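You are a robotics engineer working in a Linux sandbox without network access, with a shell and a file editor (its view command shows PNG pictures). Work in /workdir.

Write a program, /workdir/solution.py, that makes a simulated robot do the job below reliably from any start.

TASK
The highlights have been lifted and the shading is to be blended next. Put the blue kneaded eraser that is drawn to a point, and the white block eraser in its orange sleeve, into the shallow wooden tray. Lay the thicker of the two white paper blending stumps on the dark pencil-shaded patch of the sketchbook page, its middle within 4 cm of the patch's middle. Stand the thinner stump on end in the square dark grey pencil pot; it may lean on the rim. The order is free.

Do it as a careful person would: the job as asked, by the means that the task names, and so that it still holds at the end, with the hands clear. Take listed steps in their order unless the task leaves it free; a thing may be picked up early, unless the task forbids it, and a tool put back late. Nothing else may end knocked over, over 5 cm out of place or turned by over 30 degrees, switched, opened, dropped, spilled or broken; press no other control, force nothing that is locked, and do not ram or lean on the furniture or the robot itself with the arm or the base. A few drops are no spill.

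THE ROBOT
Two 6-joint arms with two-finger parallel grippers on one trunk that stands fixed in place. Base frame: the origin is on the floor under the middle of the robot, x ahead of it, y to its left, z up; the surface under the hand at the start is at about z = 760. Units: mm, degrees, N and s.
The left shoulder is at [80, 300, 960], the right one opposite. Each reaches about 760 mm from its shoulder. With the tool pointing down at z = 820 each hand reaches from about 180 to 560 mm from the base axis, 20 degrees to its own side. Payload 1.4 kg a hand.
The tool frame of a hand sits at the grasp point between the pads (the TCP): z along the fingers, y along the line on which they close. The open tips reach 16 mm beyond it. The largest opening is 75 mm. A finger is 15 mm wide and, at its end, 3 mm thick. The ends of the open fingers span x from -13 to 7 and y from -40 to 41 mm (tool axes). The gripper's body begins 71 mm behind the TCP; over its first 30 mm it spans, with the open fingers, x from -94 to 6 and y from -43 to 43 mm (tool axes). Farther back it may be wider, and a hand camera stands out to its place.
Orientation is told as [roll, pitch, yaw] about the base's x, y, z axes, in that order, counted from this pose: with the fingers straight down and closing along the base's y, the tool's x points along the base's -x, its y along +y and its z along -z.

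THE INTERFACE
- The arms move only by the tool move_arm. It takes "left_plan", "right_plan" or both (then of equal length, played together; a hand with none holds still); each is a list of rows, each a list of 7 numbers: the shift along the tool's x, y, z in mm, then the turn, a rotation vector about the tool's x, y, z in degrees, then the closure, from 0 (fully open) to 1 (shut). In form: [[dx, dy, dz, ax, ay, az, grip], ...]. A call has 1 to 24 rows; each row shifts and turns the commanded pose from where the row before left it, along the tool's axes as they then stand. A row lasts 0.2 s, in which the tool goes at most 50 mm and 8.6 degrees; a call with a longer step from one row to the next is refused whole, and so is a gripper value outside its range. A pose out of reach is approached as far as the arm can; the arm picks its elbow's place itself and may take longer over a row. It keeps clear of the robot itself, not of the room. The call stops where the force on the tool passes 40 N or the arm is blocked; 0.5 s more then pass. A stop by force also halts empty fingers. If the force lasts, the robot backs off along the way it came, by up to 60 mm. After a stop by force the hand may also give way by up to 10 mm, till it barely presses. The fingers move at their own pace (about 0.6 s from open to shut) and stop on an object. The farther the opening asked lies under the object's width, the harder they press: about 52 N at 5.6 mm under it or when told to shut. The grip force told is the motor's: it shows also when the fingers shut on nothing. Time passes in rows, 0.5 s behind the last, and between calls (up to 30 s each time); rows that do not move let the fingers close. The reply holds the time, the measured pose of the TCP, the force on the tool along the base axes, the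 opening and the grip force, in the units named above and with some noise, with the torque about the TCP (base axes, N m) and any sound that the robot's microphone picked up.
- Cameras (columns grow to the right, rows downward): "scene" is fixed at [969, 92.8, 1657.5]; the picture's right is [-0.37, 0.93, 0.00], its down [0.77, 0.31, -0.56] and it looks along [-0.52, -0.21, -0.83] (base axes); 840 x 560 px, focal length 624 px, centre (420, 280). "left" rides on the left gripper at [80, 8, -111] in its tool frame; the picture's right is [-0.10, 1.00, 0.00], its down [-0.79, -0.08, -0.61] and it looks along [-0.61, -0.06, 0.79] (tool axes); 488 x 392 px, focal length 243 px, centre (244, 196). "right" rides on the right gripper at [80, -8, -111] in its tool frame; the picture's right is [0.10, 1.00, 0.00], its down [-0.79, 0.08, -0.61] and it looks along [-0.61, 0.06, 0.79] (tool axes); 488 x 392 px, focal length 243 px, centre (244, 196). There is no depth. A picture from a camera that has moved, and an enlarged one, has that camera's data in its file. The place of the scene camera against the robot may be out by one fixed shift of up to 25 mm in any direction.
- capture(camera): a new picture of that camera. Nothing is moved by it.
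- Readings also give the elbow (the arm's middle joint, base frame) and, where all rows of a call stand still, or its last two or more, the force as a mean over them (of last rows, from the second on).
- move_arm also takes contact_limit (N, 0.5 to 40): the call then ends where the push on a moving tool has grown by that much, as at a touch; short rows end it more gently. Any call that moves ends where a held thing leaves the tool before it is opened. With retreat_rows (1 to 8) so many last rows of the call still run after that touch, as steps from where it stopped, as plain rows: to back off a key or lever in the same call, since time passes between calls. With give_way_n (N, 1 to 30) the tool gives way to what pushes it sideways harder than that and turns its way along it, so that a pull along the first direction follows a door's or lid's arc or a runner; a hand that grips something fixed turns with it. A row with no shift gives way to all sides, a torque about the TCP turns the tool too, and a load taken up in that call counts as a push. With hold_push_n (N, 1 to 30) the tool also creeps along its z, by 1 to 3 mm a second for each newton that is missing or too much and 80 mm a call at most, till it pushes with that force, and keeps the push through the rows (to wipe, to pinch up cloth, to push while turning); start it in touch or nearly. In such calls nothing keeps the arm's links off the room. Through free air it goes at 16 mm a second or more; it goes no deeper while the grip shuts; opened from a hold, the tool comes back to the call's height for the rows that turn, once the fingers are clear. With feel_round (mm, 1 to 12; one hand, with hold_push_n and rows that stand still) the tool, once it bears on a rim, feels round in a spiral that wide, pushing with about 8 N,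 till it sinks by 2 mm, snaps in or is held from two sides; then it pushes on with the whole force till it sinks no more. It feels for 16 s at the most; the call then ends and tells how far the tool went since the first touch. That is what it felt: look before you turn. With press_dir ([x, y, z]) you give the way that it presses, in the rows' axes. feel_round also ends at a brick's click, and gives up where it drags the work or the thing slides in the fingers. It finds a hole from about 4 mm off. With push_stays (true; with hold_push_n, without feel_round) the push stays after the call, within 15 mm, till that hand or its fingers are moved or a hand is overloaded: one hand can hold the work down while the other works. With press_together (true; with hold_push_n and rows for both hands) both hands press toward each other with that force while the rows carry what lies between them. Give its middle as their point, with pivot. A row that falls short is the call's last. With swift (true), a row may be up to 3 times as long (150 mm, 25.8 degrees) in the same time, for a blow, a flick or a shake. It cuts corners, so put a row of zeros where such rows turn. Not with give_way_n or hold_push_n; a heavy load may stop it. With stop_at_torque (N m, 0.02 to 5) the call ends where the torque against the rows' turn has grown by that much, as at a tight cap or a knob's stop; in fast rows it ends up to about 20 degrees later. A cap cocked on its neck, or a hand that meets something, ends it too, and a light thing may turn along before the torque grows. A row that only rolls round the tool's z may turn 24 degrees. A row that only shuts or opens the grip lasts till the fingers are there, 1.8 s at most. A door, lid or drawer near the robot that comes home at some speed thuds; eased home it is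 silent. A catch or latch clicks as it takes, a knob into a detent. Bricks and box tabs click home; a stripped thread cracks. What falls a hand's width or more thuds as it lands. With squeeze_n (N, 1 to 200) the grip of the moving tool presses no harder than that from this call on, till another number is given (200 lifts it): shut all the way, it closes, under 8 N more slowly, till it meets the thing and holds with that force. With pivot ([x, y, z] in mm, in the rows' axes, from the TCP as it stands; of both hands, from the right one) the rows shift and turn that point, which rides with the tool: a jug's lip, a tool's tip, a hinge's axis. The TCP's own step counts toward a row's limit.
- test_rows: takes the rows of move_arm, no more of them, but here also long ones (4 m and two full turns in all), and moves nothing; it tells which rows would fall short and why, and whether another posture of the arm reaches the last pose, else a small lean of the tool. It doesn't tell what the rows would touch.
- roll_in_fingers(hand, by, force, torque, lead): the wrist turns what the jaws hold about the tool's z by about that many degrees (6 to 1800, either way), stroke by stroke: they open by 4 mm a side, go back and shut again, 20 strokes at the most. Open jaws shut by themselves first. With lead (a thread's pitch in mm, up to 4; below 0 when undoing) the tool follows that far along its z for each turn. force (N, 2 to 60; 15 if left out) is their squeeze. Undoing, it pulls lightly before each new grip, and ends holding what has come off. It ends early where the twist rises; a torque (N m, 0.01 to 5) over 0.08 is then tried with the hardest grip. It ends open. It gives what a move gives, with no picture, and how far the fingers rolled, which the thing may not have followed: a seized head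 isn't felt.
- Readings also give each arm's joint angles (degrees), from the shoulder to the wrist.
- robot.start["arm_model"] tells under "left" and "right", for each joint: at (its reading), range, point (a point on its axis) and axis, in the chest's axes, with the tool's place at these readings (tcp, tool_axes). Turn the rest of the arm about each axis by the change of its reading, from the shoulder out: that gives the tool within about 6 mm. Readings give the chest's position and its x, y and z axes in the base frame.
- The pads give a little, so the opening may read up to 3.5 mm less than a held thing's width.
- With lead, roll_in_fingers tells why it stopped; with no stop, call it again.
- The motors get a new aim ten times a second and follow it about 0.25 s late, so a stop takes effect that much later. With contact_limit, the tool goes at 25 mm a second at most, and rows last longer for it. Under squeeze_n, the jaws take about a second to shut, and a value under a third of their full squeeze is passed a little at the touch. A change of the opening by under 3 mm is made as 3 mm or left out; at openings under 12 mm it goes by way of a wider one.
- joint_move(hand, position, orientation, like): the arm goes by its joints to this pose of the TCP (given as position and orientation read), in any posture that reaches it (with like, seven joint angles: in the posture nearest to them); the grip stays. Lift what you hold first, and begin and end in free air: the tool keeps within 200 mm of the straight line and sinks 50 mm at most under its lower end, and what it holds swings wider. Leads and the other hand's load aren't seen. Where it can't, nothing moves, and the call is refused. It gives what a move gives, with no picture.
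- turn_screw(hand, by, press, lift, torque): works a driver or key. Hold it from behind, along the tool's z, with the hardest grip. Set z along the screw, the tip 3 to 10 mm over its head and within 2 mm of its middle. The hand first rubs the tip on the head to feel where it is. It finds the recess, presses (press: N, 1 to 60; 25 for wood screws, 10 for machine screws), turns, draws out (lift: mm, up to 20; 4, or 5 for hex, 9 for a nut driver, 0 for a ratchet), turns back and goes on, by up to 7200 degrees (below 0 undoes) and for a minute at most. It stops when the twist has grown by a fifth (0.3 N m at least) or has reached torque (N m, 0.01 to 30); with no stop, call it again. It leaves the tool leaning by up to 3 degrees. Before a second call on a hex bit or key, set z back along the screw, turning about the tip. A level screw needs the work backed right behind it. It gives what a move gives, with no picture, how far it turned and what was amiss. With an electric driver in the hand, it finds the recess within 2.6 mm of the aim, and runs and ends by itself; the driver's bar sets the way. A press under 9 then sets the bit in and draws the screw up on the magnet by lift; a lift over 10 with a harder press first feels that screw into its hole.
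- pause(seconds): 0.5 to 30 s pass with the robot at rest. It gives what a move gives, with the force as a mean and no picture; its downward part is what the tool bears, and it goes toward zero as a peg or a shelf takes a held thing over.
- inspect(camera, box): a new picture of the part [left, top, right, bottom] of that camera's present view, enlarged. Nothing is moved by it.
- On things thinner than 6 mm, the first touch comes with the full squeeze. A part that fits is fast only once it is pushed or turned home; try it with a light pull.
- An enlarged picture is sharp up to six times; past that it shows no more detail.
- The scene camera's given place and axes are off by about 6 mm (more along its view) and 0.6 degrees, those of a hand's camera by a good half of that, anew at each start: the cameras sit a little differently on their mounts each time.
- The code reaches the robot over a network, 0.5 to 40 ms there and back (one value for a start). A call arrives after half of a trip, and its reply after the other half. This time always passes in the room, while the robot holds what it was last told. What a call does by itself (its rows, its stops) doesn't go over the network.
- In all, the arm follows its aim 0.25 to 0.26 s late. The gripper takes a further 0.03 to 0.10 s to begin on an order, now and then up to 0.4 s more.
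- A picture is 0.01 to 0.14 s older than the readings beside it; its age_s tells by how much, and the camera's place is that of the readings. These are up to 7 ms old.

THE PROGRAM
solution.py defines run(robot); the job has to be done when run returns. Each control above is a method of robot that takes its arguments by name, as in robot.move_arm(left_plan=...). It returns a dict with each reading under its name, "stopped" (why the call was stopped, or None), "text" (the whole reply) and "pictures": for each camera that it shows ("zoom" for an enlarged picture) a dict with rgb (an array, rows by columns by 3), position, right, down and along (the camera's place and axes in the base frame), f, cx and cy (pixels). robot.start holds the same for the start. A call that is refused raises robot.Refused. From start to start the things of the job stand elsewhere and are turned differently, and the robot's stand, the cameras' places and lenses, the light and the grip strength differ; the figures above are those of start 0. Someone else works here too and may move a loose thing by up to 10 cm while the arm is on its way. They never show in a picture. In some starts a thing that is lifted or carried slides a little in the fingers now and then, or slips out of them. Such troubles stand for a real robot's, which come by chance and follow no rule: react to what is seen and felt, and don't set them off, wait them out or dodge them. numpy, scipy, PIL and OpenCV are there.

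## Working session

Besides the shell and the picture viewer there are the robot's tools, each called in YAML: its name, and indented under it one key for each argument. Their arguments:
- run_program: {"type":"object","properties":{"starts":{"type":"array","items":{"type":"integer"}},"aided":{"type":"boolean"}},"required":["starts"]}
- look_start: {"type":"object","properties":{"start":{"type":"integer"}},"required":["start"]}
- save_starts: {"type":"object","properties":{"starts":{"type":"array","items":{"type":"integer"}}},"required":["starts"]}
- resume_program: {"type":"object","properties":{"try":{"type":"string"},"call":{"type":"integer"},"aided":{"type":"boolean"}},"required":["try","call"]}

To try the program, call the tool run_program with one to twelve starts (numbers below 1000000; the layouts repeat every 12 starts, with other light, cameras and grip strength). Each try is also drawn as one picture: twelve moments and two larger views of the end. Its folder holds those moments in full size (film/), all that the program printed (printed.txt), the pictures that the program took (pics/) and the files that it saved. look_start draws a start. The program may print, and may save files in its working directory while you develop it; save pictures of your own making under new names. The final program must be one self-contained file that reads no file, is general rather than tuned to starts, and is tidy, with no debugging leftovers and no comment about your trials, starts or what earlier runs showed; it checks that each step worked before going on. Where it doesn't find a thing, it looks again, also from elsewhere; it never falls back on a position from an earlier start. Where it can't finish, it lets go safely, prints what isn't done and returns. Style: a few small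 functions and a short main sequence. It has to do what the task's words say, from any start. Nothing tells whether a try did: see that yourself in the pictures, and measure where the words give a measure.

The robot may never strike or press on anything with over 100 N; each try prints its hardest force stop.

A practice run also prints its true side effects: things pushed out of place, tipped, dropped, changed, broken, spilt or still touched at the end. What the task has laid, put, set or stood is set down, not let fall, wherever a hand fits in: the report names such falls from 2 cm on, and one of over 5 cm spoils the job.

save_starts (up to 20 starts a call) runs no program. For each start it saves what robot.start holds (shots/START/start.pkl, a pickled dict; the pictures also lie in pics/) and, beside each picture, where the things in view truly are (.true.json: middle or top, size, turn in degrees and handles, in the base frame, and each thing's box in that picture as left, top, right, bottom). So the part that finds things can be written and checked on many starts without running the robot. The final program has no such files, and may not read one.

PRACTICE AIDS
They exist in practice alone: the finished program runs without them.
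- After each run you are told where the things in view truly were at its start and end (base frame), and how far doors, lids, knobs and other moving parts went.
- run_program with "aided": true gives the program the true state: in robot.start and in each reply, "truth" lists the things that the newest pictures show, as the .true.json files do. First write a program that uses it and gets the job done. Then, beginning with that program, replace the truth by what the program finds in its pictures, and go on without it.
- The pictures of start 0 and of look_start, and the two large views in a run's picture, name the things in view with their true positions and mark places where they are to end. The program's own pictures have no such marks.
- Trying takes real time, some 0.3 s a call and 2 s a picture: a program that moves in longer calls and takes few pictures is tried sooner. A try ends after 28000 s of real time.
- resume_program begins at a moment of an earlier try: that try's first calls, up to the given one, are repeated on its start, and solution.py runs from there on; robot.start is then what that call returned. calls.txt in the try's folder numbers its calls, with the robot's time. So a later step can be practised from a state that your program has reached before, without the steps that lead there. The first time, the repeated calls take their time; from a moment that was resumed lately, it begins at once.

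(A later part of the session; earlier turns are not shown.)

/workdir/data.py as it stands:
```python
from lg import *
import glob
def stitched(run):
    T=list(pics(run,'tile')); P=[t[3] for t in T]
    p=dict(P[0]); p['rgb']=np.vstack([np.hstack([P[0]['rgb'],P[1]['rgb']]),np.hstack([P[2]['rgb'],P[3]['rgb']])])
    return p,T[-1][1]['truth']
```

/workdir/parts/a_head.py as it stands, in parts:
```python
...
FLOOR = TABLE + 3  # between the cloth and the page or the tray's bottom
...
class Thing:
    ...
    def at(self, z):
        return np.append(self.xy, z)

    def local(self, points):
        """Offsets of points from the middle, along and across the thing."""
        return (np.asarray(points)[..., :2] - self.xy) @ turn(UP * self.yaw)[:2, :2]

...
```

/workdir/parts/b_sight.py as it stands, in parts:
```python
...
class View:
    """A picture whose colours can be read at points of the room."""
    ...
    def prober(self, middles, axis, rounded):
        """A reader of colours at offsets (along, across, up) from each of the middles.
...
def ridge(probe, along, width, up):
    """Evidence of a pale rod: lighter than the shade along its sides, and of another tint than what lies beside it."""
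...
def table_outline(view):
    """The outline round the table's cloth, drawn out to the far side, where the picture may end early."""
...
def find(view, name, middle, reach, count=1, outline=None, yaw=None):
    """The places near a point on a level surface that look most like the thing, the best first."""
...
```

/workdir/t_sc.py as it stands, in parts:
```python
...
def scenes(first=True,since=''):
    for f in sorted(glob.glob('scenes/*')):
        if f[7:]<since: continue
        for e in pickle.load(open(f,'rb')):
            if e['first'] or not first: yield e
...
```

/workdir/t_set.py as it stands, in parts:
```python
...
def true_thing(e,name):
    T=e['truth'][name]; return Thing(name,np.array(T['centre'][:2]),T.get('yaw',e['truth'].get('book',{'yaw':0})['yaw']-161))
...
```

run_program:
  starts: [2100,2101,2102,2103,2105,2106,2107,2108,2109,2110,2111]
  aided: true

```text
start 2100: the program ran to its end; ended at 368 s after 258 calls; force stops 0; side effects: none; picture: runs/035_start2100/film.png
truly, at the start (base frame, mm): pointed kneaded eraser middle [384.0, -195.0, 772.0]; wooden tool tray middle [338.0, 7.0, 769.0], turned -3.0 degrees; white block eraser middle [468.0, 132.0, 766.0], turned -78.0 degrees; thick blending stump middle [460.0, -320.0, 771.0], turned -180.0 degrees; sketchbook middle [499.0, -314.0, 763.0], turned 179.0 degrees; thin blending stump middle [638.0, 151.0, 764.0], turned -36.0 degrees; pencil pot middle [717.0, 5.0, 809.0], turned 10.0 degrees; phone volume key middle [477.0, -238.0, 771.0], slid to -0.0 (shut 0.0, open 1.0); mobile phone middle [516.0, -199.0, 771.0], turned 179.0 degrees; thin paper sheet middle [555.0, -310.0, 765.0], its own corners [[709.0, -104.0, 764.0], [432.0, -85.0, 765.0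], [401.0, -522.0, 765.0], [680.0, -514.0, 765.0]], 100% lying open; plain wooden pencil middle [724.0, -439.0, 763.0], turned 85.0 degrees; round kneaded eraser middle [779.0, -396.0, 769.0]; clear wrapper middle [783.0, -402.0, 761.0], its own corners [[802.0, -386.0, 760.0], [764.0, -377.0, 760.0], [765.0, -419.0, 761.0], [806.0, -423.0, 762.0]], 100% lying open; yellow pencil middle [680.0, -598.0, 764.0], turned -108.0 degrees; dark green pencil middle [701.0, -585.0, 764.0], turned -102.0 degrees; keyed ear cup middle [821.0, -222.0, 800.0], turned to 0.0 degrees (shut 0.0, open 95.0)
truly, at the end (base frame, mm): pointed kneaded eraser middle [301.0, 25.0, 771.0]; wooden tool tray middle [339.0, 12.0, 769.0], turned -3.0 degrees; white block eraser middle [375.0, 16.0, 770.0], turned -33.0 degrees; thick blending stump middle [383.0, -199.0, 771.0], turned -98.0 degrees; sketchbook middle [499.0, -314.0, 763.0], turned 179.0 degrees; thin blending stump middle [696.0, -27.0, 827.0], turned -126.0 degrees; pencil pot middle [718.0, 4.0, 809.0], turned 10.0 degrees; pencil shaving middle [315.0, -473.0, 761.0], turned -180.0 degrees; sketchbook cover middle [482.0, -744.0, 763.0], turned to -0.0 degrees (shut 180.0, open 0.0)
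truly, parts that move: phone volume key slides from 0 (shut) to 1 (open) mm: -0 at the start, -0 to -0 on the way, -0 at the end; keyed ear cup turns from 0 (shut) to 95 (open) degrees: 0 at the start, 0 to 0 on the way, 0 at the end; sketchbook cover turns from 180 (shut) to 0 (open) degrees: 0 at the start, 0 to 0 on the way, -0 at the end; plain ear cup turns from 0 (shut) to 95 (open) degrees: 0 at the start, 0 to 0 on the way, 0 at the end; phone power key slides from 0 (shut) to 1 (open) mm: -0 at the start, -0 to -0 on the way, -0 at the end; headphones power key slides from 0 (shut) to 1 (open) mm: -0 at the start, -0 to -0 on the way, -0 at the end
The kneaded eraser is at the tray.
The block eraser is at the tray.
The thick stump is at the patch.
The thin stump is at the pot.

start 2101: the program ran to its end; ended at 307 s after 216 calls; force stops 0; side effects: none; picture: runs/035_start2101/film.png
truly, at the start (base frame, mm): pointed kneaded eraser middle [384.0, -195.0, 772.0]; wooden tool tray middle [387.0, 6.0, 769.0], turned -160.0 degrees; white block eraser middle [440.0, 185.0, 766.0], turned -153.0 degrees; thick blending stump middle [460.0, -320.0, 771.0], turned -180.0 degrees; sketchbook middle [499.0, -314.0, 763.0], turned 179.0 degrees; thin blending stump middle [420.0, 240.0, 764.0], turned 8.0 degrees; pencil pot middle [584.0, 50.0, 809.0], turned 125.0 degrees; phone volume key middle [477.0, -238.0, 771.0], slid to -0.0 (shut 0.0, open 1.0); mobile phone middle [516.0, -199.0, 771.0], turned 179.0 degrees; thin paper sheet middle [555.0, -310.0, 765.0], its own corners [[709.0, -104.0, 764.0], [432.0, -85.0, 765.0], [401.0, -522.0, 765.0], [680.0, -514.0, 765.0]], 100% lying open; yellow pencil middle [680.0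, -598.0, 764.0], turned -108.0 degrees; dark green pencil middle [701.0, -585.0, 764.0], turned -102.0 degrees; keyed ear cup middle [821.0, -222.0, 800.0], turned to 0.0 degrees (shut 0.0, open 95.0); plain ear cup middle [799.0, -130.0, 801.0], turned to 0.0 degrees (shut 0.0, open 95.0)
truly, at the end (base frame, mm): pointed kneaded eraser middle [347.0, 3.0, 771.0]; wooden tool tray middle [386.0, 8.0, 769.0], turned -160.0 degrees; white block eraser middle [423.0, 19.0, 770.0], turned -144.0 degrees; thick blending stump middle [379.0, -214.0, 771.0], turned -95.0 degrees; sketchbook middle [499.0, -314.0, 763.0], turned 179.0 degrees; thin blending stump middle [626.0, 44.0, 827.0], turned -5.0 degrees; pencil pot middle [589.0, 50.0, 809.0], turned 127.0 degrees; pencil shaving middle [315.0, -473.0, 761.0], turned -180.0 degrees; sketchbook cover middle [482.0, -744.0, 763.0], turned to -0.0 degrees (shut 180.0, open 0.0)
truly, parts that move: phone volume key slides from 0 (shut) to 1 (open) mm: -0 at the start, -0 to -0 on the way, -0 at the end; keyed ear cup turns from 0 (shut) to 95 (open) degrees: 0 at the start, 0 to 0 on the way, 0 at the end; plain ear cup turns from 0 (shut) to 95 (open) degrees: 0 at the start, 0 to 0 on the way, 0 at the end; sketchbook cover turns from 180 (shut) to 0 (open) degrees: 0 at the start, 0 to 0 on the way, -0 at the end; phone power key slides from 0 (shut) to 1 (open) mm: -0 at the start, -0 to -0 on the way, -0 at the end
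Setback with the thin stump: the thin stump is not where it was
The kneaded eraser is at the tray.
The block eraser is at the tray.
The thick stump is at the patch.
The thin stump is at the pot.

start 2102: the program ran to its end; ended at 293 s after 211 calls; force stops 0; side effects: none; picture: runs/035_start2102/film.png
truly, at the start (base frame, mm): pointed kneaded eraser middle [334.0, -195.0, 772.0]; wooden tool tray middle [361.0, 20.0, 769.0], turned 177.0 degrees; white block eraser middle [393.0, 166.0, 766.0], turned -122.0 degrees; thick blending stump middle [410.0, -320.0, 771.0], turned -180.0 degrees; sketchbook middle [449.0, -314.0, 763.0], turned 179.0 degrees; thin blending stump middle [525.0, 109.0, 764.0], turned 10.0 degrees; pencil pot middle [557.0, 22.0, 809.0], turned -121.0 degrees; phone volume key middle [427.0, -238.0, 771.0], slid to -0.0 (shut 0.0, open 1.0); phone power key middle [427.0, -210.0, 771.0], slid to -0.0 (shut 0.0, open 1.0); thin paper sheet middle [505.0, -310.0, 765.0], its own corners [[659.0, -104.0, 764.0], [382.0, -85.0, 765.0], [351.0, -522.0, 765.0], [630.0, -514.0, 765.0]], 100% lying open; mobile phone middle [466.0, -199.0, 771.0], turned 179.0 degrees; keyed ear cup middle [771.0, -222.0, 800.0], turned to 0.0 degrees (shut 0.0, open 95.0); yellow pencil middle [630.0, -598.0, 764.0], turned -108.0 degrees; dark green pencil middle [651.0, -585.0, 764.0], turned -102.0 degrees; plain ear cup middle [749.0, -130.0, 801.0], turned to 0.0 degrees (shut 0.0, open 95.0); folding headphones middle [762.0, -168.0, 784.0], turned -180.0 degrees
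truly, at the end (base frame, mm): pointed kneaded eraser middle [320.0, 28.0, 771.0]; wooden tool tray middle [360.0, 21.0, 769.0], turned 177.0 degrees; white block eraser middle [398.0, 16.0, 770.0], turned -149.0 degrees; thick blending stump middle [338.0, -207.0, 771.0], turned -100.0 degrees; sketchbook middle [449.0, -314.0, 763.0], turned 179.0 degrees; thin blending stump middle [540.0, 56.0, 826.0], turned -68.0 degrees; pencil pot middle [551.0, 23.0, 809.0], turned -115.0 degrees; sketchbook cover middle [432.0, -744.0, 763.0], turned to -0.0 degrees (shut 180.0, open 0.0)
truly, parts that move: phone volume key slides from 0 (shut) to 1 (open) mm: -0 at the start, -0 to -0 on the way, -0 at the end; phone power key slides from 0 (shut) to 1 (open) mm: -0 at the start, -0 to -0 on the way, -0 at the end; keyed ear cup turns from 0 (shut) to 95 (open) degrees: 0 at the start, 0 to 0 on the way, 0 at the end; plain ear cup turns from 0 (shut) to 95 (open) degrees: 0 at the start, 0 to 0 on the way, 0 at the end; sketchbook cover turns from 180 (shut) to 0 (open) degrees: 0 at the start, 0 to 0 on the way, -0 at the end
The kneaded eraser is at the tray.
The block eraser is at the tray.
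The thick stump is at the patch.
The thin stump is at the pot.

start 2103: the program ran to its end; ended at 291 s after 208 calls; force stops 0; side effects: none; picture: runs/035_start2103/film.png
truly, at the start (base frame, mm): pointed kneaded eraser middle [384.0, -145.0, 772.0]; wooden tool tray middle [370.0, 74.0, 769.0], turned -37.0 degrees; white block eraser middle [428.0, 275.0, 766.0], turned 58.0 degrees; thick blending stump middle [460.0, -270.0, 771.0], turned -180.0 degrees; sketchbook middle [499.0, -264.0, 763.0], turned 179.0 degrees; thin blending stump middle [519.0, 221.0, 764.0], turned -73.0 degrees; pencil pot middle [628.0, 69.0, 809.0], turned -22.0 degrees; phone volume key middle [477.0, -188.0, 771.0], slid to -0.0 (shut 0.0, open 1.0); thin paper sheet middle [555.0, -260.0, 765.0], its own corners [[709.0, -54.0, 764.0], [432.0, -35.0, 765.0], [401.0, -472.0, 765.0], [680.0, -464.0, 765.0]], 100% lying open; mobile phone middle [516.0, -149.0, 771.0], turned 179.0 degrees; yellow pencil middle [680.0, -548.0, 764.0], turned -108.0 degrees; dark green pencil middle [701.0, -535.0, 764.0], turned -102.0 degrees; sketchbook cover middle [482.0, -694.0, 763.0], turned to 0.0 degrees (shut 180.0, open 0.0)
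truly, at the end (base frame, mm): pointed kneaded eraser middle [336.0, 95.0, 771.0]; wooden tool tray middle [369.0, 74.0, 769.0], turned -37.0 degrees; white block eraser middle [395.0, 58.0, 770.0], turned -23.0 degrees; thick blending stump middle [383.0, -143.0, 771.0], turned -97.0 degrees; sketchbook middle [499.0, -264.0, 763.0], turned 179.0 degrees; thin blending stump middle [663.0, 85.0, 827.0], turned -159.0 degrees; pencil pot middle [628.0, 70.0, 809.0], turned -22.0 degrees; sketchbook cover middle [482.0, -694.0, 763.0], turned to -0.0 degrees (shut 180.0, open 0.0)
truly, parts that move: phone volume key slides from 0 (shut) to 1 (open) mm: -0 at the start, -0 to -0 on the way, -0 at the end; sketchbook cover turns from 180 (shut) to 0 (open) degrees: 0 at the start, 0 to 0 on the way, -0 at the end; plain ear cup turns from 0 (shut) to 95 (open) degrees: 0 at the start, 0 to 0 on the way, 0 at the end; keyed ear cup turns from 0 (shut) to 95 (open) degrees: 0 at the start, 0 to 0 on the way, 0 at the end; phone power key slides from 0 (shut) to 1 (open) mm: -0 at the start, -0 to -0 on the way, -0 at the end
The kneaded eraser is at the tray.
The block eraser is at the tray.
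The thick stump is at the patch.
The thin stump is at the pot.

start 2105: the program ran to its end; ended at 294 s after 206 calls; force stops 0; side effects: none; picture: runs/035_start2105/film.png
truly, at the start (base frame, mm): pointed kneaded eraser middle [384.0, -145.0, 772.0]; wooden tool tray middle [420.0, 30.0, 769.0], turned -180.0 degrees; white block eraser middle [427.0, 144.0, 766.0], turned -76.0 degrees; thick blending stump middle [460.0, -270.0, 771.0], turned 180.0 degrees; sketchbook middle [499.0, -264.0, 763.0], turned 179.0 degrees; thin blending stump middle [519.0, 163.0, 764.0], turned 57.0 degrees; pencil pot middle [625.0, 118.0, 809.0], turned 105.0 degrees; thin paper sheet middle [555.0, -260.0, 765.0], its own corners [[709.0, -54.0, 764.0], [432.0, -35.0, 765.0], [401.0, -472.0, 765.0], [680.0, -464.0, 765.0]], 100% lying open; mobile phone middle [516.0, -149.0, 771.0], turned 179.0 degrees; plain wooden pencil middle [724.0, -389.0, 763.0], turned 85.0 degrees; yellow pencil middle [680.0, -548.0, 764.0], turned -108.0 degrees; dark green pencil middle [701.0, -535.0, 764.0], turned -102.0 degrees; sketchbook cover middle [482.0, -694.0, 763.0], turned to 0.0 degrees (shut 180.0, open 0.0); keyed ear cup middle [821.0, -172.0, 800.0], turned to 0.0 degrees (shut 0.0, open 95.0)
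truly, at the end (base frame, mm): pointed kneaded eraser middle [393.0, 40.0, 771.0]; wooden tool tray middle [424.0, 31.0, 769.0], turned 179.0 degrees; white block eraser middle [456.0, 34.0, 770.0], turned -122.0 degrees; thick blending stump middle [375.0, -158.0, 771.0], turned -91.0 degrees; sketchbook middle [499.0, -264.0, 763.0], turned 179.0 degrees; thin blending stump middle [662.0, 101.0, 827.0], turned 149.0 degrees; pencil pot middle [629.0, 116.0, 809.0], turned 109.0 degrees; sketchbook cover middle [482.0, -694.0, 763.0], turned to -0.0 degrees (shut 180.0, open 0.0)
truly, parts that move: sketchbook cover turns from 180 (shut) to 0 (open) degrees: 0 at the start, 0 to 0 on the way, -0 at the end; keyed ear cup turns from 0 (shut) to 95 (open) degrees: 0 at the start, 0 to 0 on the way, 0 at the end; plain ear cup turns from 0 (shut) to 95 (open) degrees: 0 at the start, 0 to 0 on the way, 0 at the end; phone volume key slides from 0 (shut) to 1 (open) mm: -0 at the start, -0 to -0 on the way, -0 at the end; phone power key slides from 0 (shut) to 1 (open) mm: -0 at the start, -0 to -0 on the way, -0 at the end
The kneaded eraser is at the tray.
The block eraser is at the tray.
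The thick stump is at the patch.
The thin stump is at the pot.

start 2106: the program ran to its end; ended at 307 s after 207 calls; force stops 0; side effects: none; picture: runs/035_start2106/film.png
truly, at the start (base frame, mm): pointed kneaded eraser middle [384.0, -145.0, 772.0]; wooden tool tray middle [404.0, 52.0, 769.0], turned 176.0 degrees; white block eraser middle [443.0, 251.0, 766.0], turned -96.0 degrees; thick blending stump middle [460.0, -270.0, 771.0], turned -180.0 degrees; sketchbook middle [499.0, -264.0, 763.0], turned 179.0 degrees; thin blending stump middle [530.0, 212.0, 764.0], turned -88.0 degrees; pencil pot middle [594.0, 79.0, 809.0], turned 168.0 degrees; thin paper sheet middle [555.0, -260.0, 765.0], its own corners [[709.0, -54.0, 764.0], [432.0, -35.0, 765.0], [401.0, -472.0, 765.0], [680.0, -464.0, 765.0]], 100% lying open; mobile phone middle [516.0, -149.0, 771.0], turned 179.0 degrees; plain wooden pencil middle [724.0, -389.0, 763.0], turned 85.0 degrees; yellow pencil middle [680.0, -548.0, 764.0], turned -108.0 degrees; dark green pencil middle [701.0, -535.0, 764.0], turned -102.0 degrees; round kneaded eraser middle [779.0, -346.0, 769.0]; clear wrapper middle [783.0, -352.0, 761.0], its own corners [[802.0, -336.0, 760.0], [764.0, -327.0, 760.0], [765.0, -369.0, 761.0], [806.0, -373.0, 762.0]], 100% lying open; sketchbook cover middle [482.0, -694.0, 763.0], turned to 0.0 degrees (shut 180.0, open 0.0)
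truly, at the end (base frame, mm): pointed kneaded eraser middle [363.0, 53.0, 771.0]; wooden tool tray middle [404.0, 52.0, 769.0], turned 176.0 degrees; white block eraser middle [443.0, 50.0, 770.0], turned -49.0 degrees; thick blending stump middle [382.0, -154.0, 771.0], turned -96.0 degrees; sketchbook middle [499.0, -264.0, 763.0], turned 179.0 degrees; thin blending stump middle [631.0, 105.0, 827.0], turned -142.0 degrees; pencil pot middle [601.0, 84.0, 809.0], turned 171.0 degrees; sketchbook cover middle [482.0, -694.0, 763.0], turned to -0.0 degrees (shut 180.0, open 0.0)
truly, parts that move: sketchbook cover turns from 180 (shut) to 0 (open) degrees: 0 at the start, 0 to 0 on the way, -0 at the end; plain ear cup turns from 0 (shut) to 95 (open) degrees: 0 at the start, 0 to 0 on the way, 0 at the end; phone volume key slides from 0 (shut) to 1 (open) mm: -0 at the start, -0 to -0 on the way, -0 at the end; keyed ear cup turns from 0 (shut) to 95 (open) degrees: 0 at the start, 0 to 0 on the way, 0 at the end; phone power key slides from 0 (shut) to 1 (open) mm: -0 at the start, -0 to -0 on the way, -0 at the end
The kneaded eraser is at the tray.
The block eraser is at the tray.
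The thick stump is at the patch.
The thin stump is at the pot.

start 2107: the program ran to its end; ended at 382 s after 261 calls; force stops 0; side effects: none; picture: runs/035_start2107/film.png
truly, at the start (base frame, mm): pointed kneaded eraser middle [384.0, -195.0, 772.0]; wooden tool tray middle [365.0, 71.0, 769.0], turned 13.0 degrees; white block eraser middle [483.0, 194.0, 766.0], turned -166.0 degrees; thick blending stump middle [460.0, -320.0, 771.0], turned -180.0 degrees; sketchbook middle [499.0, -314.0, 763.0], turned 179.0 degrees; thin blending stump middle [599.0, 174.0, 764.0], turned 132.0 degrees; pencil pot middle [626.0, 11.0, 809.0], turned -176.0 degrees; phone volume key middle [477.0, -238.0, 771.0], slid to -0.0 (shut 0.0, open 1.0); mobile phone middle [516.0, -199.0, 771.0], turned 179.0 degrees; thin paper sheet middle [555.0, -310.0, 765.0], its own corners [[709.0, -104.0, 764.0], [432.0, -85.0, 765.0], [401.0, -522.0, 765.0], [680.0, -514.0, 765.0]], 100% lying open; plain wooden pencil middle [724.0, -439.0, 763.0], turned 85.0 degrees; white eraser chip middle [752.0, -166.0, 762.0], turned -180.0 degrees; round kneaded eraser middle [779.0, -396.0, 769.0]; clear wrapper middle [783.0, -402.0, 761.0], its own corners [[802.0, -386.0, 760.0], [764.0, -377.0, 760.0], [765.0, -419.0, 761.0], [806.0, -423.0, 762.0]], 100% lying open; yellow pencil middle [680.0, -598.0, 764.0], turned -108.0 degrees; dark green pencil middle [701.0, -585.0, 764.0], turned -102.0 degrees
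truly, at the end (base frame, mm): pointed kneaded eraser middle [325.0, 59.0, 771.0]; wooden tool tray middle [364.0, 69.0, 769.0], turned 12.0 degrees; white block eraser middle [388.0, 83.0, 770.0], turned -171.0 degrees; thick blending stump middle [378.0, -200.0, 771.0], turned -97.0 degrees; sketchbook middle [499.0, -314.0, 763.0], turned 179.0 degrees; thin blending stump middle [656.0, -15.0, 827.0], turned 128.0 degrees; pencil pot middle [629.0, 9.0, 809.0], turned -179.0 degrees; sketchbook cover middle [482.0, -744.0, 763.0], turned to -0.0 degrees (shut 180.0, open 0.0)
truly, parts that move: phone volume key slides from 0 (shut) to 1 (open) mm: -0 at the start, -0 to -0 on the way, -0 at the end; sketchbook cover turns from 180 (shut) to 0 (open) degrees: 0 at the start, 0 to 0 on the way, -0 at the end; plain ear cup turns from 0 (shut) to 95 (open) degrees: 0 at the start, 0 to 0 on the way, 0 at the end; keyed ear cup turns from 0 (shut) to 95 (open) degrees: 0 at the start, 0 to 0 on the way, 0 at the end; phone power key slides from 0 (shut) to 1 (open) mm: -0 at the start, -0 to -0 on the way, -0 at the end; headphones power key slides from 0 (shut) to 1 (open) mm: -0 at the start, -0 to -0 on the way, -0 at the end
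The kneaded eraser is at the tray.
The block eraser is at the tray.
The thick stump is at the patch.
The thin stump is at the pot.

start 2108: the program ran to its end; ended at 385 s after 268 calls; force stops 0; side effects: none; picture: runs/035_start2108/film.png
truly, at the start (base frame, mm): pointed kneaded eraser middle [384.0, -145.0, 772.0]; wooden tool tray middle [355.0, 65.0, 769.0], turned 11.0 degrees; white block eraser middle [382.0, 234.0, 766.0], turned -79.0 degrees; thick blending stump middle [460.0, -270.0, 771.0], turned -180.0 degrees; sketchbook middle [499.0, -264.0, 763.0], turned 179.0 degrees; thin blending stump middle [572.0, 232.0, 764.0], turned -163.0 degrees; pencil pot middle [724.0, 71.0, 809.0], turned -84.0 degrees; phone volume key middle [477.0, -188.0, 771.0], slid to -0.0 (shut 0.0, open 1.0); pencil shaving middle [315.0, -423.0, 761.0], turned -180.0 degrees; thin paper sheet middle [555.0, -260.0, 765.0], its own corners [[709.0, -54.0, 764.0], [432.0, -35.0, 765.0], [401.0, -472.0, 765.0], [680.0, -464.0, 765.0]], 100% lying open; mobile phone middle [516.0, -149.0, 771.0], turned 179.0 degrees; plain wooden pencil middle [724.0, -389.0, 763.0], turned 85.0 degrees; yellow pencil middle [680.0, -548.0, 764.0], turned -108.0 degrees; dark green pencil middle [701.0, -535.0, 764.0], turned -102.0 degrees; round kneaded eraser middle [779.0, -346.0, 769.0]; clear wrapper middle [783.0, -352.0, 761.0], its own corners [[802.0, -336.0, 760.0], [764.0, -327.0, 760.0], [765.0, -369.0, 761.0], [806.0, -373.0, 762.0]], 100% lying open
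truly, at the end (base frame, mm): pointed kneaded eraser middle [308.0, 49.0, 771.0]; wooden tool tray middle [356.0, 63.0, 769.0], turned 11.0 degrees; white block eraser middle [384.0, 63.0, 770.0], turned -5.0 degrees; thick blending stump middle [382.0, -157.0, 771.0], turned -100.0 degrees; sketchbook middle [499.0, -264.0, 763.0], turned 179.0 degrees; thin blending stump middle [754.0, 37.0, 827.0], turned 136.0 degrees; pencil pot middle [729.0, 64.0, 809.0], turned -91.0 degrees; sketchbook cover middle [482.0, -694.0, 763.0], turned to -0.0 degrees (shut 180.0, open 0.0)
truly, parts that move: phone volume key slides from 0 (shut) to 1 (open) mm: -0 at the start, -0 to -0 on the way, -0 at the end; sketchbook cover turns from 180 (shut) to 0 (open) degrees: 0 at the start, 0 to 0 on the way, -0 at the end; plain ear cup turns from 0 (shut) to 95 (open) degrees: 0 at the start, 0 to 0 on the way, 0 at the end; headphones power key slides from 0 (shut) to 1 (open) mm: -0 at the start, -0 to -0 on the way, -0 at the end; keyed ear cup turns from 0 (shut) to 95 (open) degrees: 0 at the start, 0 to 0 on the way, 0 at the end; phone power key slides from 0 (shut) to 1 (open) mm: -0 at the start, -0 to -0 on the way, -0 at the end
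The kneaded eraser is at the tray.
The block eraser is at the tray.
The thick stump is at the patch.
The thin stump is at the pot.

start 2109: the program ran to its end; ended at 302 s after 206 calls; force stops 0; side effects: none; picture: runs/035_start2109/film.png
truly, at the start (base frame, mm): pointed kneaded eraser middle [536.0, -127.0, 772.0]; wooden tool tray middle [333.0, 16.0, 769.0], turned -13.0 degrees; white block eraser middle [415.0, 188.0, 766.0], turned 78.0 degrees; thick blending stump middle [417.0, -211.0, 771.0], turned 94.0 degrees; sketchbook middle [426.0, -249.0, 763.0], turned 93.0 degrees; thin blending stump middle [495.0, 172.0, 764.0], turned 120.0 degrees; pencil pot middle [688.0, 51.0, 809.0], turned -178.0 degrees; thin paper sheet middle [433.0, -306.0, 765.0], its own corners [[649.0, -444.0, 764.0], [649.0, -167.0, 765.0], [211.0, -167.0, 765.0], [239.0, -444.0, 765.0]], 100% lying open; mobile phone middle [542.0, -259.0, 771.0], turned 93.0 degrees; plain wooden pencil middle [674.0, -439.0, 763.0], turned 85.0 degrees; round kneaded eraser middle [729.0, -396.0, 769.0]; clear wrapper middle [733.0, -402.0, 761.0], its own corners [[752.0, -386.0, 760.0], [714.0, -377.0, 760.0], [715.0, -419.0, 761.0], [756.0, -423.0, 762.0]], 100% lying open; keyed ear cup middle [771.0, -222.0, 800.0], turned to 0.0 degrees (shut 0.0, open 95.0); yellow pencil middle [630.0, -598.0, 764.0], turned -108.0 degrees; dark green pencil middle [651.0, -585.0, 764.0], turned -102.0 degrees; plain ear cup middle [749.0, -130.0, 801.0], turned to 0.0 degrees (shut 0.0, open 95.0)
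truly, at the end (base frame, mm): pointed kneaded eraser middle [376.0, 7.0, 771.0]; wooden tool tray middle [334.0, 17.0, 769.0], turned -12.0 degrees; white block eraser middle [300.0, 25.0, 770.0], turned 138.0 degrees; thick blending stump middle [526.0, -124.0, 771.0], turned -4.0 degrees; sketchbook middle [426.0, -249.0, 763.0], turned 93.0 degrees; thin blending stump middle [720.0, 24.0, 827.0], turned 137.0 degrees; pencil pot middle [691.0, 49.0, 809.0], turned -176.0 degrees; thin paper sheet middle [434.0, -306.0, 765.0], its own corners [[650.0, -444.0, 764.0], [649.0, -167.0, 765.0], [211.0, -168.0, 765.0], [239.0, -446.0, 764.0]], 100% lying open
truly, parts that move: keyed ear cup turns from 0 (shut) to 95 (open) degrees: 0 at the start, 0 to 0 on the way, 0 at the end; plain ear cup turns from 0 (shut) to 95 (open) degrees: 0 at the start, 0 to 0 on the way, 0 at the end; phone power key slides from 0 (shut) to 1 (open) mm: -0 at the start, -0 to -0 on the way, -0 at the end; phone volume key slides from 0 (shut) to 1 (open) mm: -0 at the start, -0 to -0 on the way, -0 at the end; sketchbook cover turns from 180 (shut) to 0 (open) degrees: -2 at the start, -2 to -2 on the way, -2 at the end; headphones power key slides from 0 (shut) to 1 (open) mm: -0 at the start, -0 to -0 on the way, -0 at the end
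The kneaded eraser is at the tray.
The block eraser is at the tray.
The thick stump is at the patch.
The thin stump is at the pot.

start 2110: the program ran to its end; ended at 300 s after 207 calls; force stops 0; side effects: none; picture: runs/035_start2110/film.png
truly, at the start (base frame, mm): pointed kneaded eraser middle [384.0, -95.0, 772.0]; wooden tool tray middle [436.0, 92.0, 769.0], turned 1.0 degrees; white block eraser middle [392.0, 249.0, 766.0], turned 127.0 degrees; thick blending stump middle [460.0, -220.0, 771.0], turned -180.0 degrees; sketchbook middle [499.0, -214.0, 763.0], turned 179.0 degrees; thin blending stump middle [471.0, 248.0, 764.0], turned 66.0 degrees; pencil pot middle [683.0, 173.0, 809.0], turned -69.0 degrees; pencil shaving middle [315.0, -373.0, 761.0], turned -180.0 degrees; phone volume key middle [477.0, -138.0, 771.0], slid to -0.0 (shut 0.0, open 1.0); thin paper sheet middle [555.0, -210.0, 765.0], its own corners [[709.0, -4.0, 764.0], [432.0, 15.0, 765.0], [401.0, -422.0, 765.0], [680.0, -414.0, 765.0]], 100% lying open; mobile phone middle [516.0, -99.0, 771.0], turned 179.0 degrees; plain wooden pencil middle [724.0, -339.0, 763.0], turned 85.0 degrees; yellow pencil middle [680.0, -498.0, 764.0], turned -108.0 degrees; dark green pencil middle [701.0, -485.0, 764.0], turned -102.0 degrees; sketchbook cover middle [482.0, -644.0, 763.0], turned to 0.0 degrees (shut 180.0, open 0.0); round kneaded eraser middle [779.0, -296.0, 769.0]
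truly, at the end (base frame, mm): pointed kneaded eraser middle [396.0, 91.0, 771.0]; wooden tool tray middle [435.0, 90.0, 769.0], turned 0.0 degrees; white block eraser middle [466.0, 81.0, 770.0], turned 163.0 degrees; thick blending stump middle [381.0, -113.0, 771.0], turned -102.0 degrees; sketchbook middle [499.0, -214.0, 763.0], turned 179.0 degrees; thin blending stump middle [721.0, 158.0, 827.0], turned -19.0 degrees; pencil pot middle [686.0, 172.0, 809.0], turned -66.0 degrees; sketchbook cover middle [482.0, -644.0, 763.0], turned to -0.0 degrees (shut 180.0, open 0.0)
truly, parts that move: phone volume key slides from 0 (shut) to 1 (open) mm: -0 at the start, -0 to -0 on the way, -0 at the end; sketchbook cover turns from 180 (shut) to 0 (open) degrees: 0 at the start, 0 to 0 on the way, -0 at the end; plain ear cup turns from 0 (shut) to 95 (open) degrees: 0 at the start, 0 to 0 on the way, 0 at the end; headphones power key slides from 0 (shut) to 1 (open) mm: -0 at the start, -0 to -0 on the way, -0 at the end; phone power key slides from 0 (shut) to 1 (open) mm: -0 at the start, -0 to -0 on the way, -0 at the end; keyed ear cup turns from 0 (shut) to 95 (open) degrees: 0 at the start, 0 to 0 on the way, 0 at the end
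The kneaded eraser is at the tray.
The block eraser is at the tray.
The thick stump is at the patch.
The thin stump is at the pot.

start 2111: the program ran to its end; ended at 315 s after 214 calls; force stops 0; side effects: none; picture: runs/035_start2111/film.png
truly, at the start (base frame, mm): pointed kneaded eraser middle [334.0, -95.0, 772.0]; wooden tool tray middle [352.0, 100.0, 769.0], turned 168.0 degrees; white block eraser middle [322.0, 255.0, 766.0], turned -96.0 degrees; thick blending stump middle [410.0, -220.0, 771.0], turned -180.0 degrees; sketchbook middle [449.0, -214.0, 763.0], turned 179.0 degrees; thin blending stump middle [418.0, 259.0, 764.0], turned -67.0 degrees; pencil pot middle [705.0, 109.0, 809.0], turned -42.0 degrees; thin paper sheet middle [505.0, -210.0, 765.0], its own corners [[659.0, -4.0, 764.0], [382.0, 15.0, 765.0], [351.0, -422.0, 765.0], [630.0, -414.0, 765.0]], 100% lying open; phone volume key middle [427.0, -138.0, 771.0], slid to -0.0 (shut 0.0, open 1.0); phone power key middle [427.0, -110.0, 771.0], slid to -0.0 (shut 0.0, open 1.0); mobile phone middle [466.0, -99.0, 771.0], turned 179.0 degrees; plain wooden pencil middle [674.0, -339.0, 763.0], turned 85.0 degrees; yellow pencil middle [630.0, -498.0, 764.0], turned -108.0 degrees; dark green pencil middle [651.0, -485.0, 764.0], turned -102.0 degrees; round kneaded eraser middle [729.0, -296.0, 769.0]; clear wrapper middle [733.0, -302.0, 761.0], its own corners [[752.0, -286.0, 760.0], [714.0, -277.0, 760.0], [715.0, -319.0, 761.0], [756.0, -323.0, 762.0]], 100% lying open
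truly, at the end (base frame, mm): pointed kneaded eraser middle [309.0, 114.0, 771.0]; wooden tool tray middle [351.0, 99.0, 769.0], turned 168.0 degrees; white block eraser middle [392.0, 92.0, 770.0], turned -15.0 degrees; thick blending stump middle [330.0, -107.0, 771.0], turned -98.0 degrees; sketchbook middle [449.0, -214.0, 763.0], turned 179.0 degrees; thin blending stump middle [743.0, 108.0, 826.0], turned 5.0 degrees; pencil pot middle [708.0, 108.0, 809.0], turned -44.0 degrees; sketchbook cover middle [432.0, -644.0, 763.0], turned to -0.0 degrees (shut 180.0, open 0.0)
truly, parts that move: phone volume key slides from 0 (shut) to 1 (open) mm: -0 at the start, -0 to -0 on the way, -0 at the end; phone power key slides from 0 (shut) to 1 (open) mm: -0 at the start, -0 to -0 on the way, -0 at the end; sketchbook cover turns from 180 (shut) to 0 (open) degrees: 0 at the start, 0 to 0 on the way, -0 at the end; headphones power key slides from 0 (shut) to 1 (open) mm: -0 at the start, -0 to -0 on the way, -0 at the end; plain ear cup turns from 0 (shut) to 95 (open) degrees: 0 at the start, 0 to 0 on the way, 0 at the end; keyed ear cup turns from 0 (shut) to 95 (open) degrees: 0 at the start, 0 to 0 on the way, 0 at the end
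The kneaded eraser is at the tray.
The block eraser is at the tray.
The thick stump is at the patch.
The thin stump is at the pot.
```

```bash
cd /workdir; sed -n '/plan thin/,$p' runs/035_start2101/dbg.txt | grep -v "sight survey" | cut -c1-230 | head -12; grep -B3 -m1 "plan thin" runs/035_start2101/dbg.txt | tail -2| cut -c1-260; grep MOVED runs/035*/dbg.txt | cut -c10-170
```

```text
144 plan thin stump left 0 180 10 0 RELAY
146  recog None None
146 SETBACK the thin stump is not where it was
151 survey [-19.  -7.] ['block', 'knead', 'thick'] tray 1.00 (1,-9,2)|patch 1.00 [ 376. -196.] 85|pot 0.96 (9,-3,2)|knead 1.00 (-4,10,0)|block 1.00 (-1,-12,-2)|thick 0.92 (-5,-7,1)
153 plan thin stump left 42 180 0 0 
155  recog thin  0.85 (-9,-8,1) -8.0
159  sight pick thin  0.77 (-4,-7,-1)
162  sight pick thin  0.72 (-1,-6,-1)
165  sight pick thin  0.75 (1,-5,0)
172  touch [-1. -1.  6.] 32.0
175  gap 6.6
181  sight sight_pot pot 0.97 (10,-3,1)
144 survey [-19.  -7.] ['block', 'knead', 'thick'] tray 1.00 (2,-7,-0)|patch 1.00 [ 376. -196.] 85|pot 0.97 (7,-4,0)|knead 1.00 (-4,10,0)|block 1.00 (-1,-12,-3)|thick 0.93 (-5,-6,1)|thin  0.57 (119,5,-7)
144 plan thin stump left 0 180 10 0 RELAY
start2106/dbg.txt:199 MOVED pot [6. 4. 0.] transfer/transfer/stand/let_go/set_gap/play
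start2108/dbg.txt:260 MOVED pot [ 2. -4.  0.] transfer/transfer/stand/let_go/set_gap/play
```

```bash
cd /workdir; cat t_scn.py; python t_sc.py thin thick block
```

```text
# usage: t_scn.py run:idx[:name] ... -> crops of stitched scene pictures round a thing (or hand pictures)
from data import *
ims=[]
for a in sys.argv[1:]:
    run,i,*n=a.split(':'); LL=L(run); i=int(i); P=LL[i]['reply']['pictures']
    if 'zoom' in P:
        R=[LL[j]['reply']['pictures']['zoom'] for j in range(i-3,i+1)]
        p=dict(R[0],rgb=np.vstack([np.hstack([R[0]['rgb'],R[1]['rgb']]),np.hstack([R[2]['rgb'],R[3]['rgb']])]))
        T=LL[i]['truth']; k=next(k for k in T if k.startswith(n[0])); c=np.array(T[k]['centre'])+[0,0,50*(k=='pot')]
        u=project(p,c).astype(int); u=np.clip(u,[200,160],[1680-200,1120-160]); im=p['rgb'][u[1]-160:u[1]+160,u[0]-200:u[0]+200]
    else: im=list(P.values())[0]['rgb'][:320,44:444]
    ims.append(label(gain(im,1.25),a[9:]))
sheet(ims,min(4,len(ims)),'v/a.png')
Still running in the background as job /tmp/bash_jobs.1000/12a6f65c7247 (pid 9972).
```

```bash
cd /workdir; cat /tmp/bash_jobs.1000/12a6f65c7247/stdout | tail -12; top -bn1 | head -12; ls scenes | wc -l; python t_scn.py 035_start2101:144:thin 035_start2101:6:thin
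```

```text
from data import *
ims=[]
for a in sys.argv[1:]:
    run,i,*n=a.split(':'); LL=L(run); i=int(i); P=LL[i]['reply']['pictures']
    if 'zoom' in P:
        R=[LL[j]['reply']['pictures']['zoom'] for j in range(i-3,i+1)]
        p=dict(R[0],rgb=np.vstack([np.hstack([R[0]['rgb'],R[1]['rgb']]),np.hstack([R[2]['rgb'],R[3]['rgb']])]))
        T=LL[i]['truth']; k=next(k for k in T if k.startswith(n[0])); c=np.array(T[k]['centre'])+[0,0,50*(k=='pot')]
        u=project(p,c).astype(int); u=np.clip(u,[200,160],[1680-200,1120-160]); im=p['rgb'][u[1]-160:u[1]+160,u[0]-200:u[0]+200]
    else: im=list(P.values())[0]['rgb'][:320,44:444]
    ims.append(label(gain(im,1.25),a[9:]))
sheet(ims,min(4,len(ims)),'v/a.png')
top - 13:31:53 up  9:08,  0 users,  load average: 1.08, 1.08, 1.18
Tasks: 83 total, 2 running, 81 sleep, 0 d-sleep, 0 stopped, 0 zombie
%Cpu(s): 50.0 us,  2.3 sy,  0.0 ni, 43.2 id,  2.3 wa,  0.0 hi,  0.0 si,  2.3 st 
MiB Mem :   3984.7 total,   2928.8 free,    500.2 used,    800.0 buff/cache     
MiB Swap:      0.0 total,      0.0 free,      0.0 used.   3484.5 avail Mem 

  PID USER      PR  NI    VIRT    RES    SHR S  %CPU  %MEM     TIME+ COMMAND
 9975 agent     20   0  613536 191808  50168 R  93.6   4.7  11:54.05 python3.13
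    1 root      10 -10   66572  13968   9996 S   0.0   0.3   2:42.38 process_a+
    2 root      20   0       0      0      0 S   0.0   0.0   0:00.01 kthreadd
    3 root      20   0       0      0      0 S   0.0   0.0   0:00.00 pool_work+
    4 root       0 -20       0      0      0 I   0.0   0.0   0:00.00 kworker/R+
78
```

View /workdir/v/a.png

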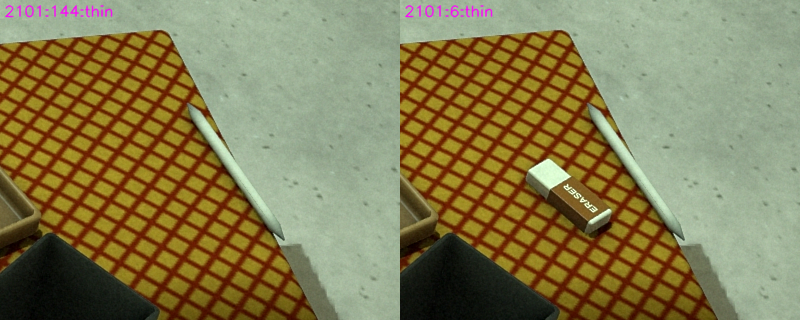

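```bash
cd /workdir; tail -9 /tmp/bash_jobs.1000/12a6f65c7247/stdout; cat > /tmp/a.py <<'E'
from t_sc import *
ims=[]
for e in scenes():
    s=int(e['run'].split('start')[1])
    if s%12==1 and 'thin stump' in e['truth']:
        v=View(e['p'],e['tint']); t=true_thing(e,'thin stump'); F=find(v,'thin stump',t.at(FLOOR),40,1,table_outline(v))
        f=F[0]; pr=v.prober(f.at(FLOOR)[None],f.axis,True); al=np.linspace(-1,1,14)*(65-12.8)
        print(s,round(f.score,2),t.local(f.xy).round(),ridge(pr,al,8,4).round(1))
        for o in (-9,-7,-5,-2,0,2,5,7,9):
            c=pr(al,o,4); print('   ',o,*[f'{x.mean():.2f}' for x in c],end=' |')
        print()
E
python -c "import sys; sys.path.insert(0,'.'); exec(open('/tmp/a.py').read())"
```

```text
thin stump
66 true low: 0.31(2102/6) 0.52(2101/6) 0.64(49/6) 0.67(2105/6) 0.68(61/6) 0.70(40/6) 0.70(40/6) 0.70(121/7) 0.75(2020/6) 0.75(2068/6) | med 1.0
   false high: 0.84(124/7) 0.80(2080/6) 0.75(64/6) 0.74(64/6) 0.74(64/6) 0.61(2101/6) 0.61(131/7) | med 0.51
thick stump
66 true low: 0.76(4/6) 0.85(29/6) 0.85(2032/6) 0.86(38/6) 0.86(120/7) 0.86(2110/6) 0.86(23/6) 0.87(2068/6) 0.87(2020/6) 0.87(2109/6) | med 0.9
   false high: 0.62(35/6) 0.62(35/6) 0.59(47/6) 0.58(124/7) 0.57(131/7) 0.57(48/6) 0.56(48/6) | med 0.47
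block eraser
66 true low: 0.81(2107/6) 0.84(27/6) 0.84(2080/6) 0.85(88/6) 0.85(124/7) 0.88(64/6) 0.89(64/6) 0.89(64/6) 0.93(2103/6) 0.93(52/6) | med 1.0
   false high: 0.73(2080/6) 0.69(64/6) 0.69(21/6) 0.69(64/6) 0.69(64/6) 0.69(2020/6) 0.67(29/6) | med 0.48
121 0.7 [-30.  -1.] [[1.  1.  1.  1.  1.  1.  0.8 0.8 0.8 0.8 0.8 0.8 0.8 0.6]]
    -9 -2.38 0.64 -1.97 |    -7 -2.32 0.59 -1.84 |    -5 -2.22 0.56 -1.55 |    -2 -0.17 0.03 -0.09 |    0 0.06 0.01 -0.05 |    2 0.05 0.02 -0.05 |    5 -1.29 0.34 -0.93 |    7 -1.20 0.32 -0.92 |    9 -0.88 0.23 -0.64 |
25 0.85 [-27.  12.] [[1.  1.  1.  1.  1.  1.  1.  0.9 0.8 1.  1.  1.  1.  1. ]]
    -9 -2.20 0.60 -1.83 |    -7 -2.39 0.65 -1.92 |    -5 -2.05 0.56 -1.46 |    -2 -0.12 0.05 -0.12 |    0 0.06 0.02 -0.06 |    2 0.03 0.02 -0.07 |    5 -1.16 0.27 -0.70 |    7 -1.61 0.40 -1.11 |    9 -1.35 0.33 -0.88 |
49 0.64 [ -2. -20.] [[0.9 0.9 0.8 0.8 0.8 0.9 0.8 0.9 0.8 0.9 0.9 0.9 0.9 0.4]]
    -9 -2.27 0.60 -1.79 |    -7 -2.33 0.60 -1.69 |    -5 -1.71 0.34 -0.93 |    -2 -0.23 0.03 -0.11 |    0 0.04 0.02 -0.07 |    2 0.06 0.03 -0.07 |    5 -0.27 0.07 -0.17 |    7 -0.19 0.07 -0.13 |    9 -0.16 0.06 -0.12 |
61 0.68 [ 7. 28.] [[0.8 0.8 0.9 0.8 0.8 0.9 0.8 0.8 0.8 0.8 0.8 0.8 0.8 0.5]]
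    -9 -2.29 0.62 -1.84 |    -7 -2.32 0.60 -1.71 |    -5 -2.40 0.50 -1.34 |    -2 -0.51 0.05 -0.15 |    0 -0.08 0.02 -0.08 |    2 0.06 0.02 -0.07 |    5 -0.32 0.04 -0.09 |    7 -0.28 0.04 -0.08 |    9 -0.27 0.04 -0.08 |
2101 0.52 [13. 18.] [[1.  1.  0.8 0.8 0.8 0.8 0.8 0.8 0.8 0.8 0.8 0.8 0.8 0.1]]
    -9 -2.25 0.60 -1.82 |    -7 -2.45 0.61 -1.75 |    -5 -1.19 0.20 -0.53 |    -2 -0.07 0.02 -0.08 |    0 0.09 0.02 -0.06 |    2 0.04 0.03 -0.07 |    5 -0.56 0.19 -0.45 |    7 -0.37 0.12 -0.31 |    9 -0.17 0.07 -0.14 |
```

```bash
cd /workdir; grep " survey \[" runs/035_start2102/dbg.txt | sed 's/.*|thin/thin/'; grep -h " survey \[" runs/03[45]*/dbg.txt | grep -v "'thin '" | grep -o "thin  0\.[0-7][0-9] ([^)]*)" | sort | head -20 | tr '\n' ' '; python t_scn.py 035_start2102:6:thin 034_start2080:6:thin 035_start2105:6:thin
```

```text
thin  0.62 (2,-6,-3)
thin  0.59 (-3,17,-3)
thin  0.62 (2,4,-3)
thin  0.62 (5,9,-3)
211 survey [ 1. 11.] ['block', 'knead', 'thick', 'thin '] tray 0.93 (-2,-3,0)|patch 1.00 [ 332. -202.] 86|pot 0.95 (-4,4,0)|knead 1.00 (3,4,0)|block 1.00 (-4,-2,-3)|thick 1.00 (1,-1,1)
thin  0.56 (12,3,-2) thin  0.56 (121,22,-8) thin  0.57 (119,5,-7) thin  0.59 (-3,17,-3) thin  0.59 (116,9,-6) thin  0.61 (145,10,-9) thin  0.62 (2,-6,-3) thin  0.62 (2,4,-3) thin  0.62 (5,9,-3) thin  0.73 (-8,15,-0) thin  0.73 (4,11,2) thin  0.74 (7,7,1) thin  0.75 (-10,48,-1) thin  0.75 (-8,7,-0) thin  0.77 (-1,9,0) thin  0.77 (11,9,3) thin  0.78 (-5,10,1) thin  0.78 (13,3,0) thin  0.78 (3,5,0) thin  0.78 (6,12,4) 
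```

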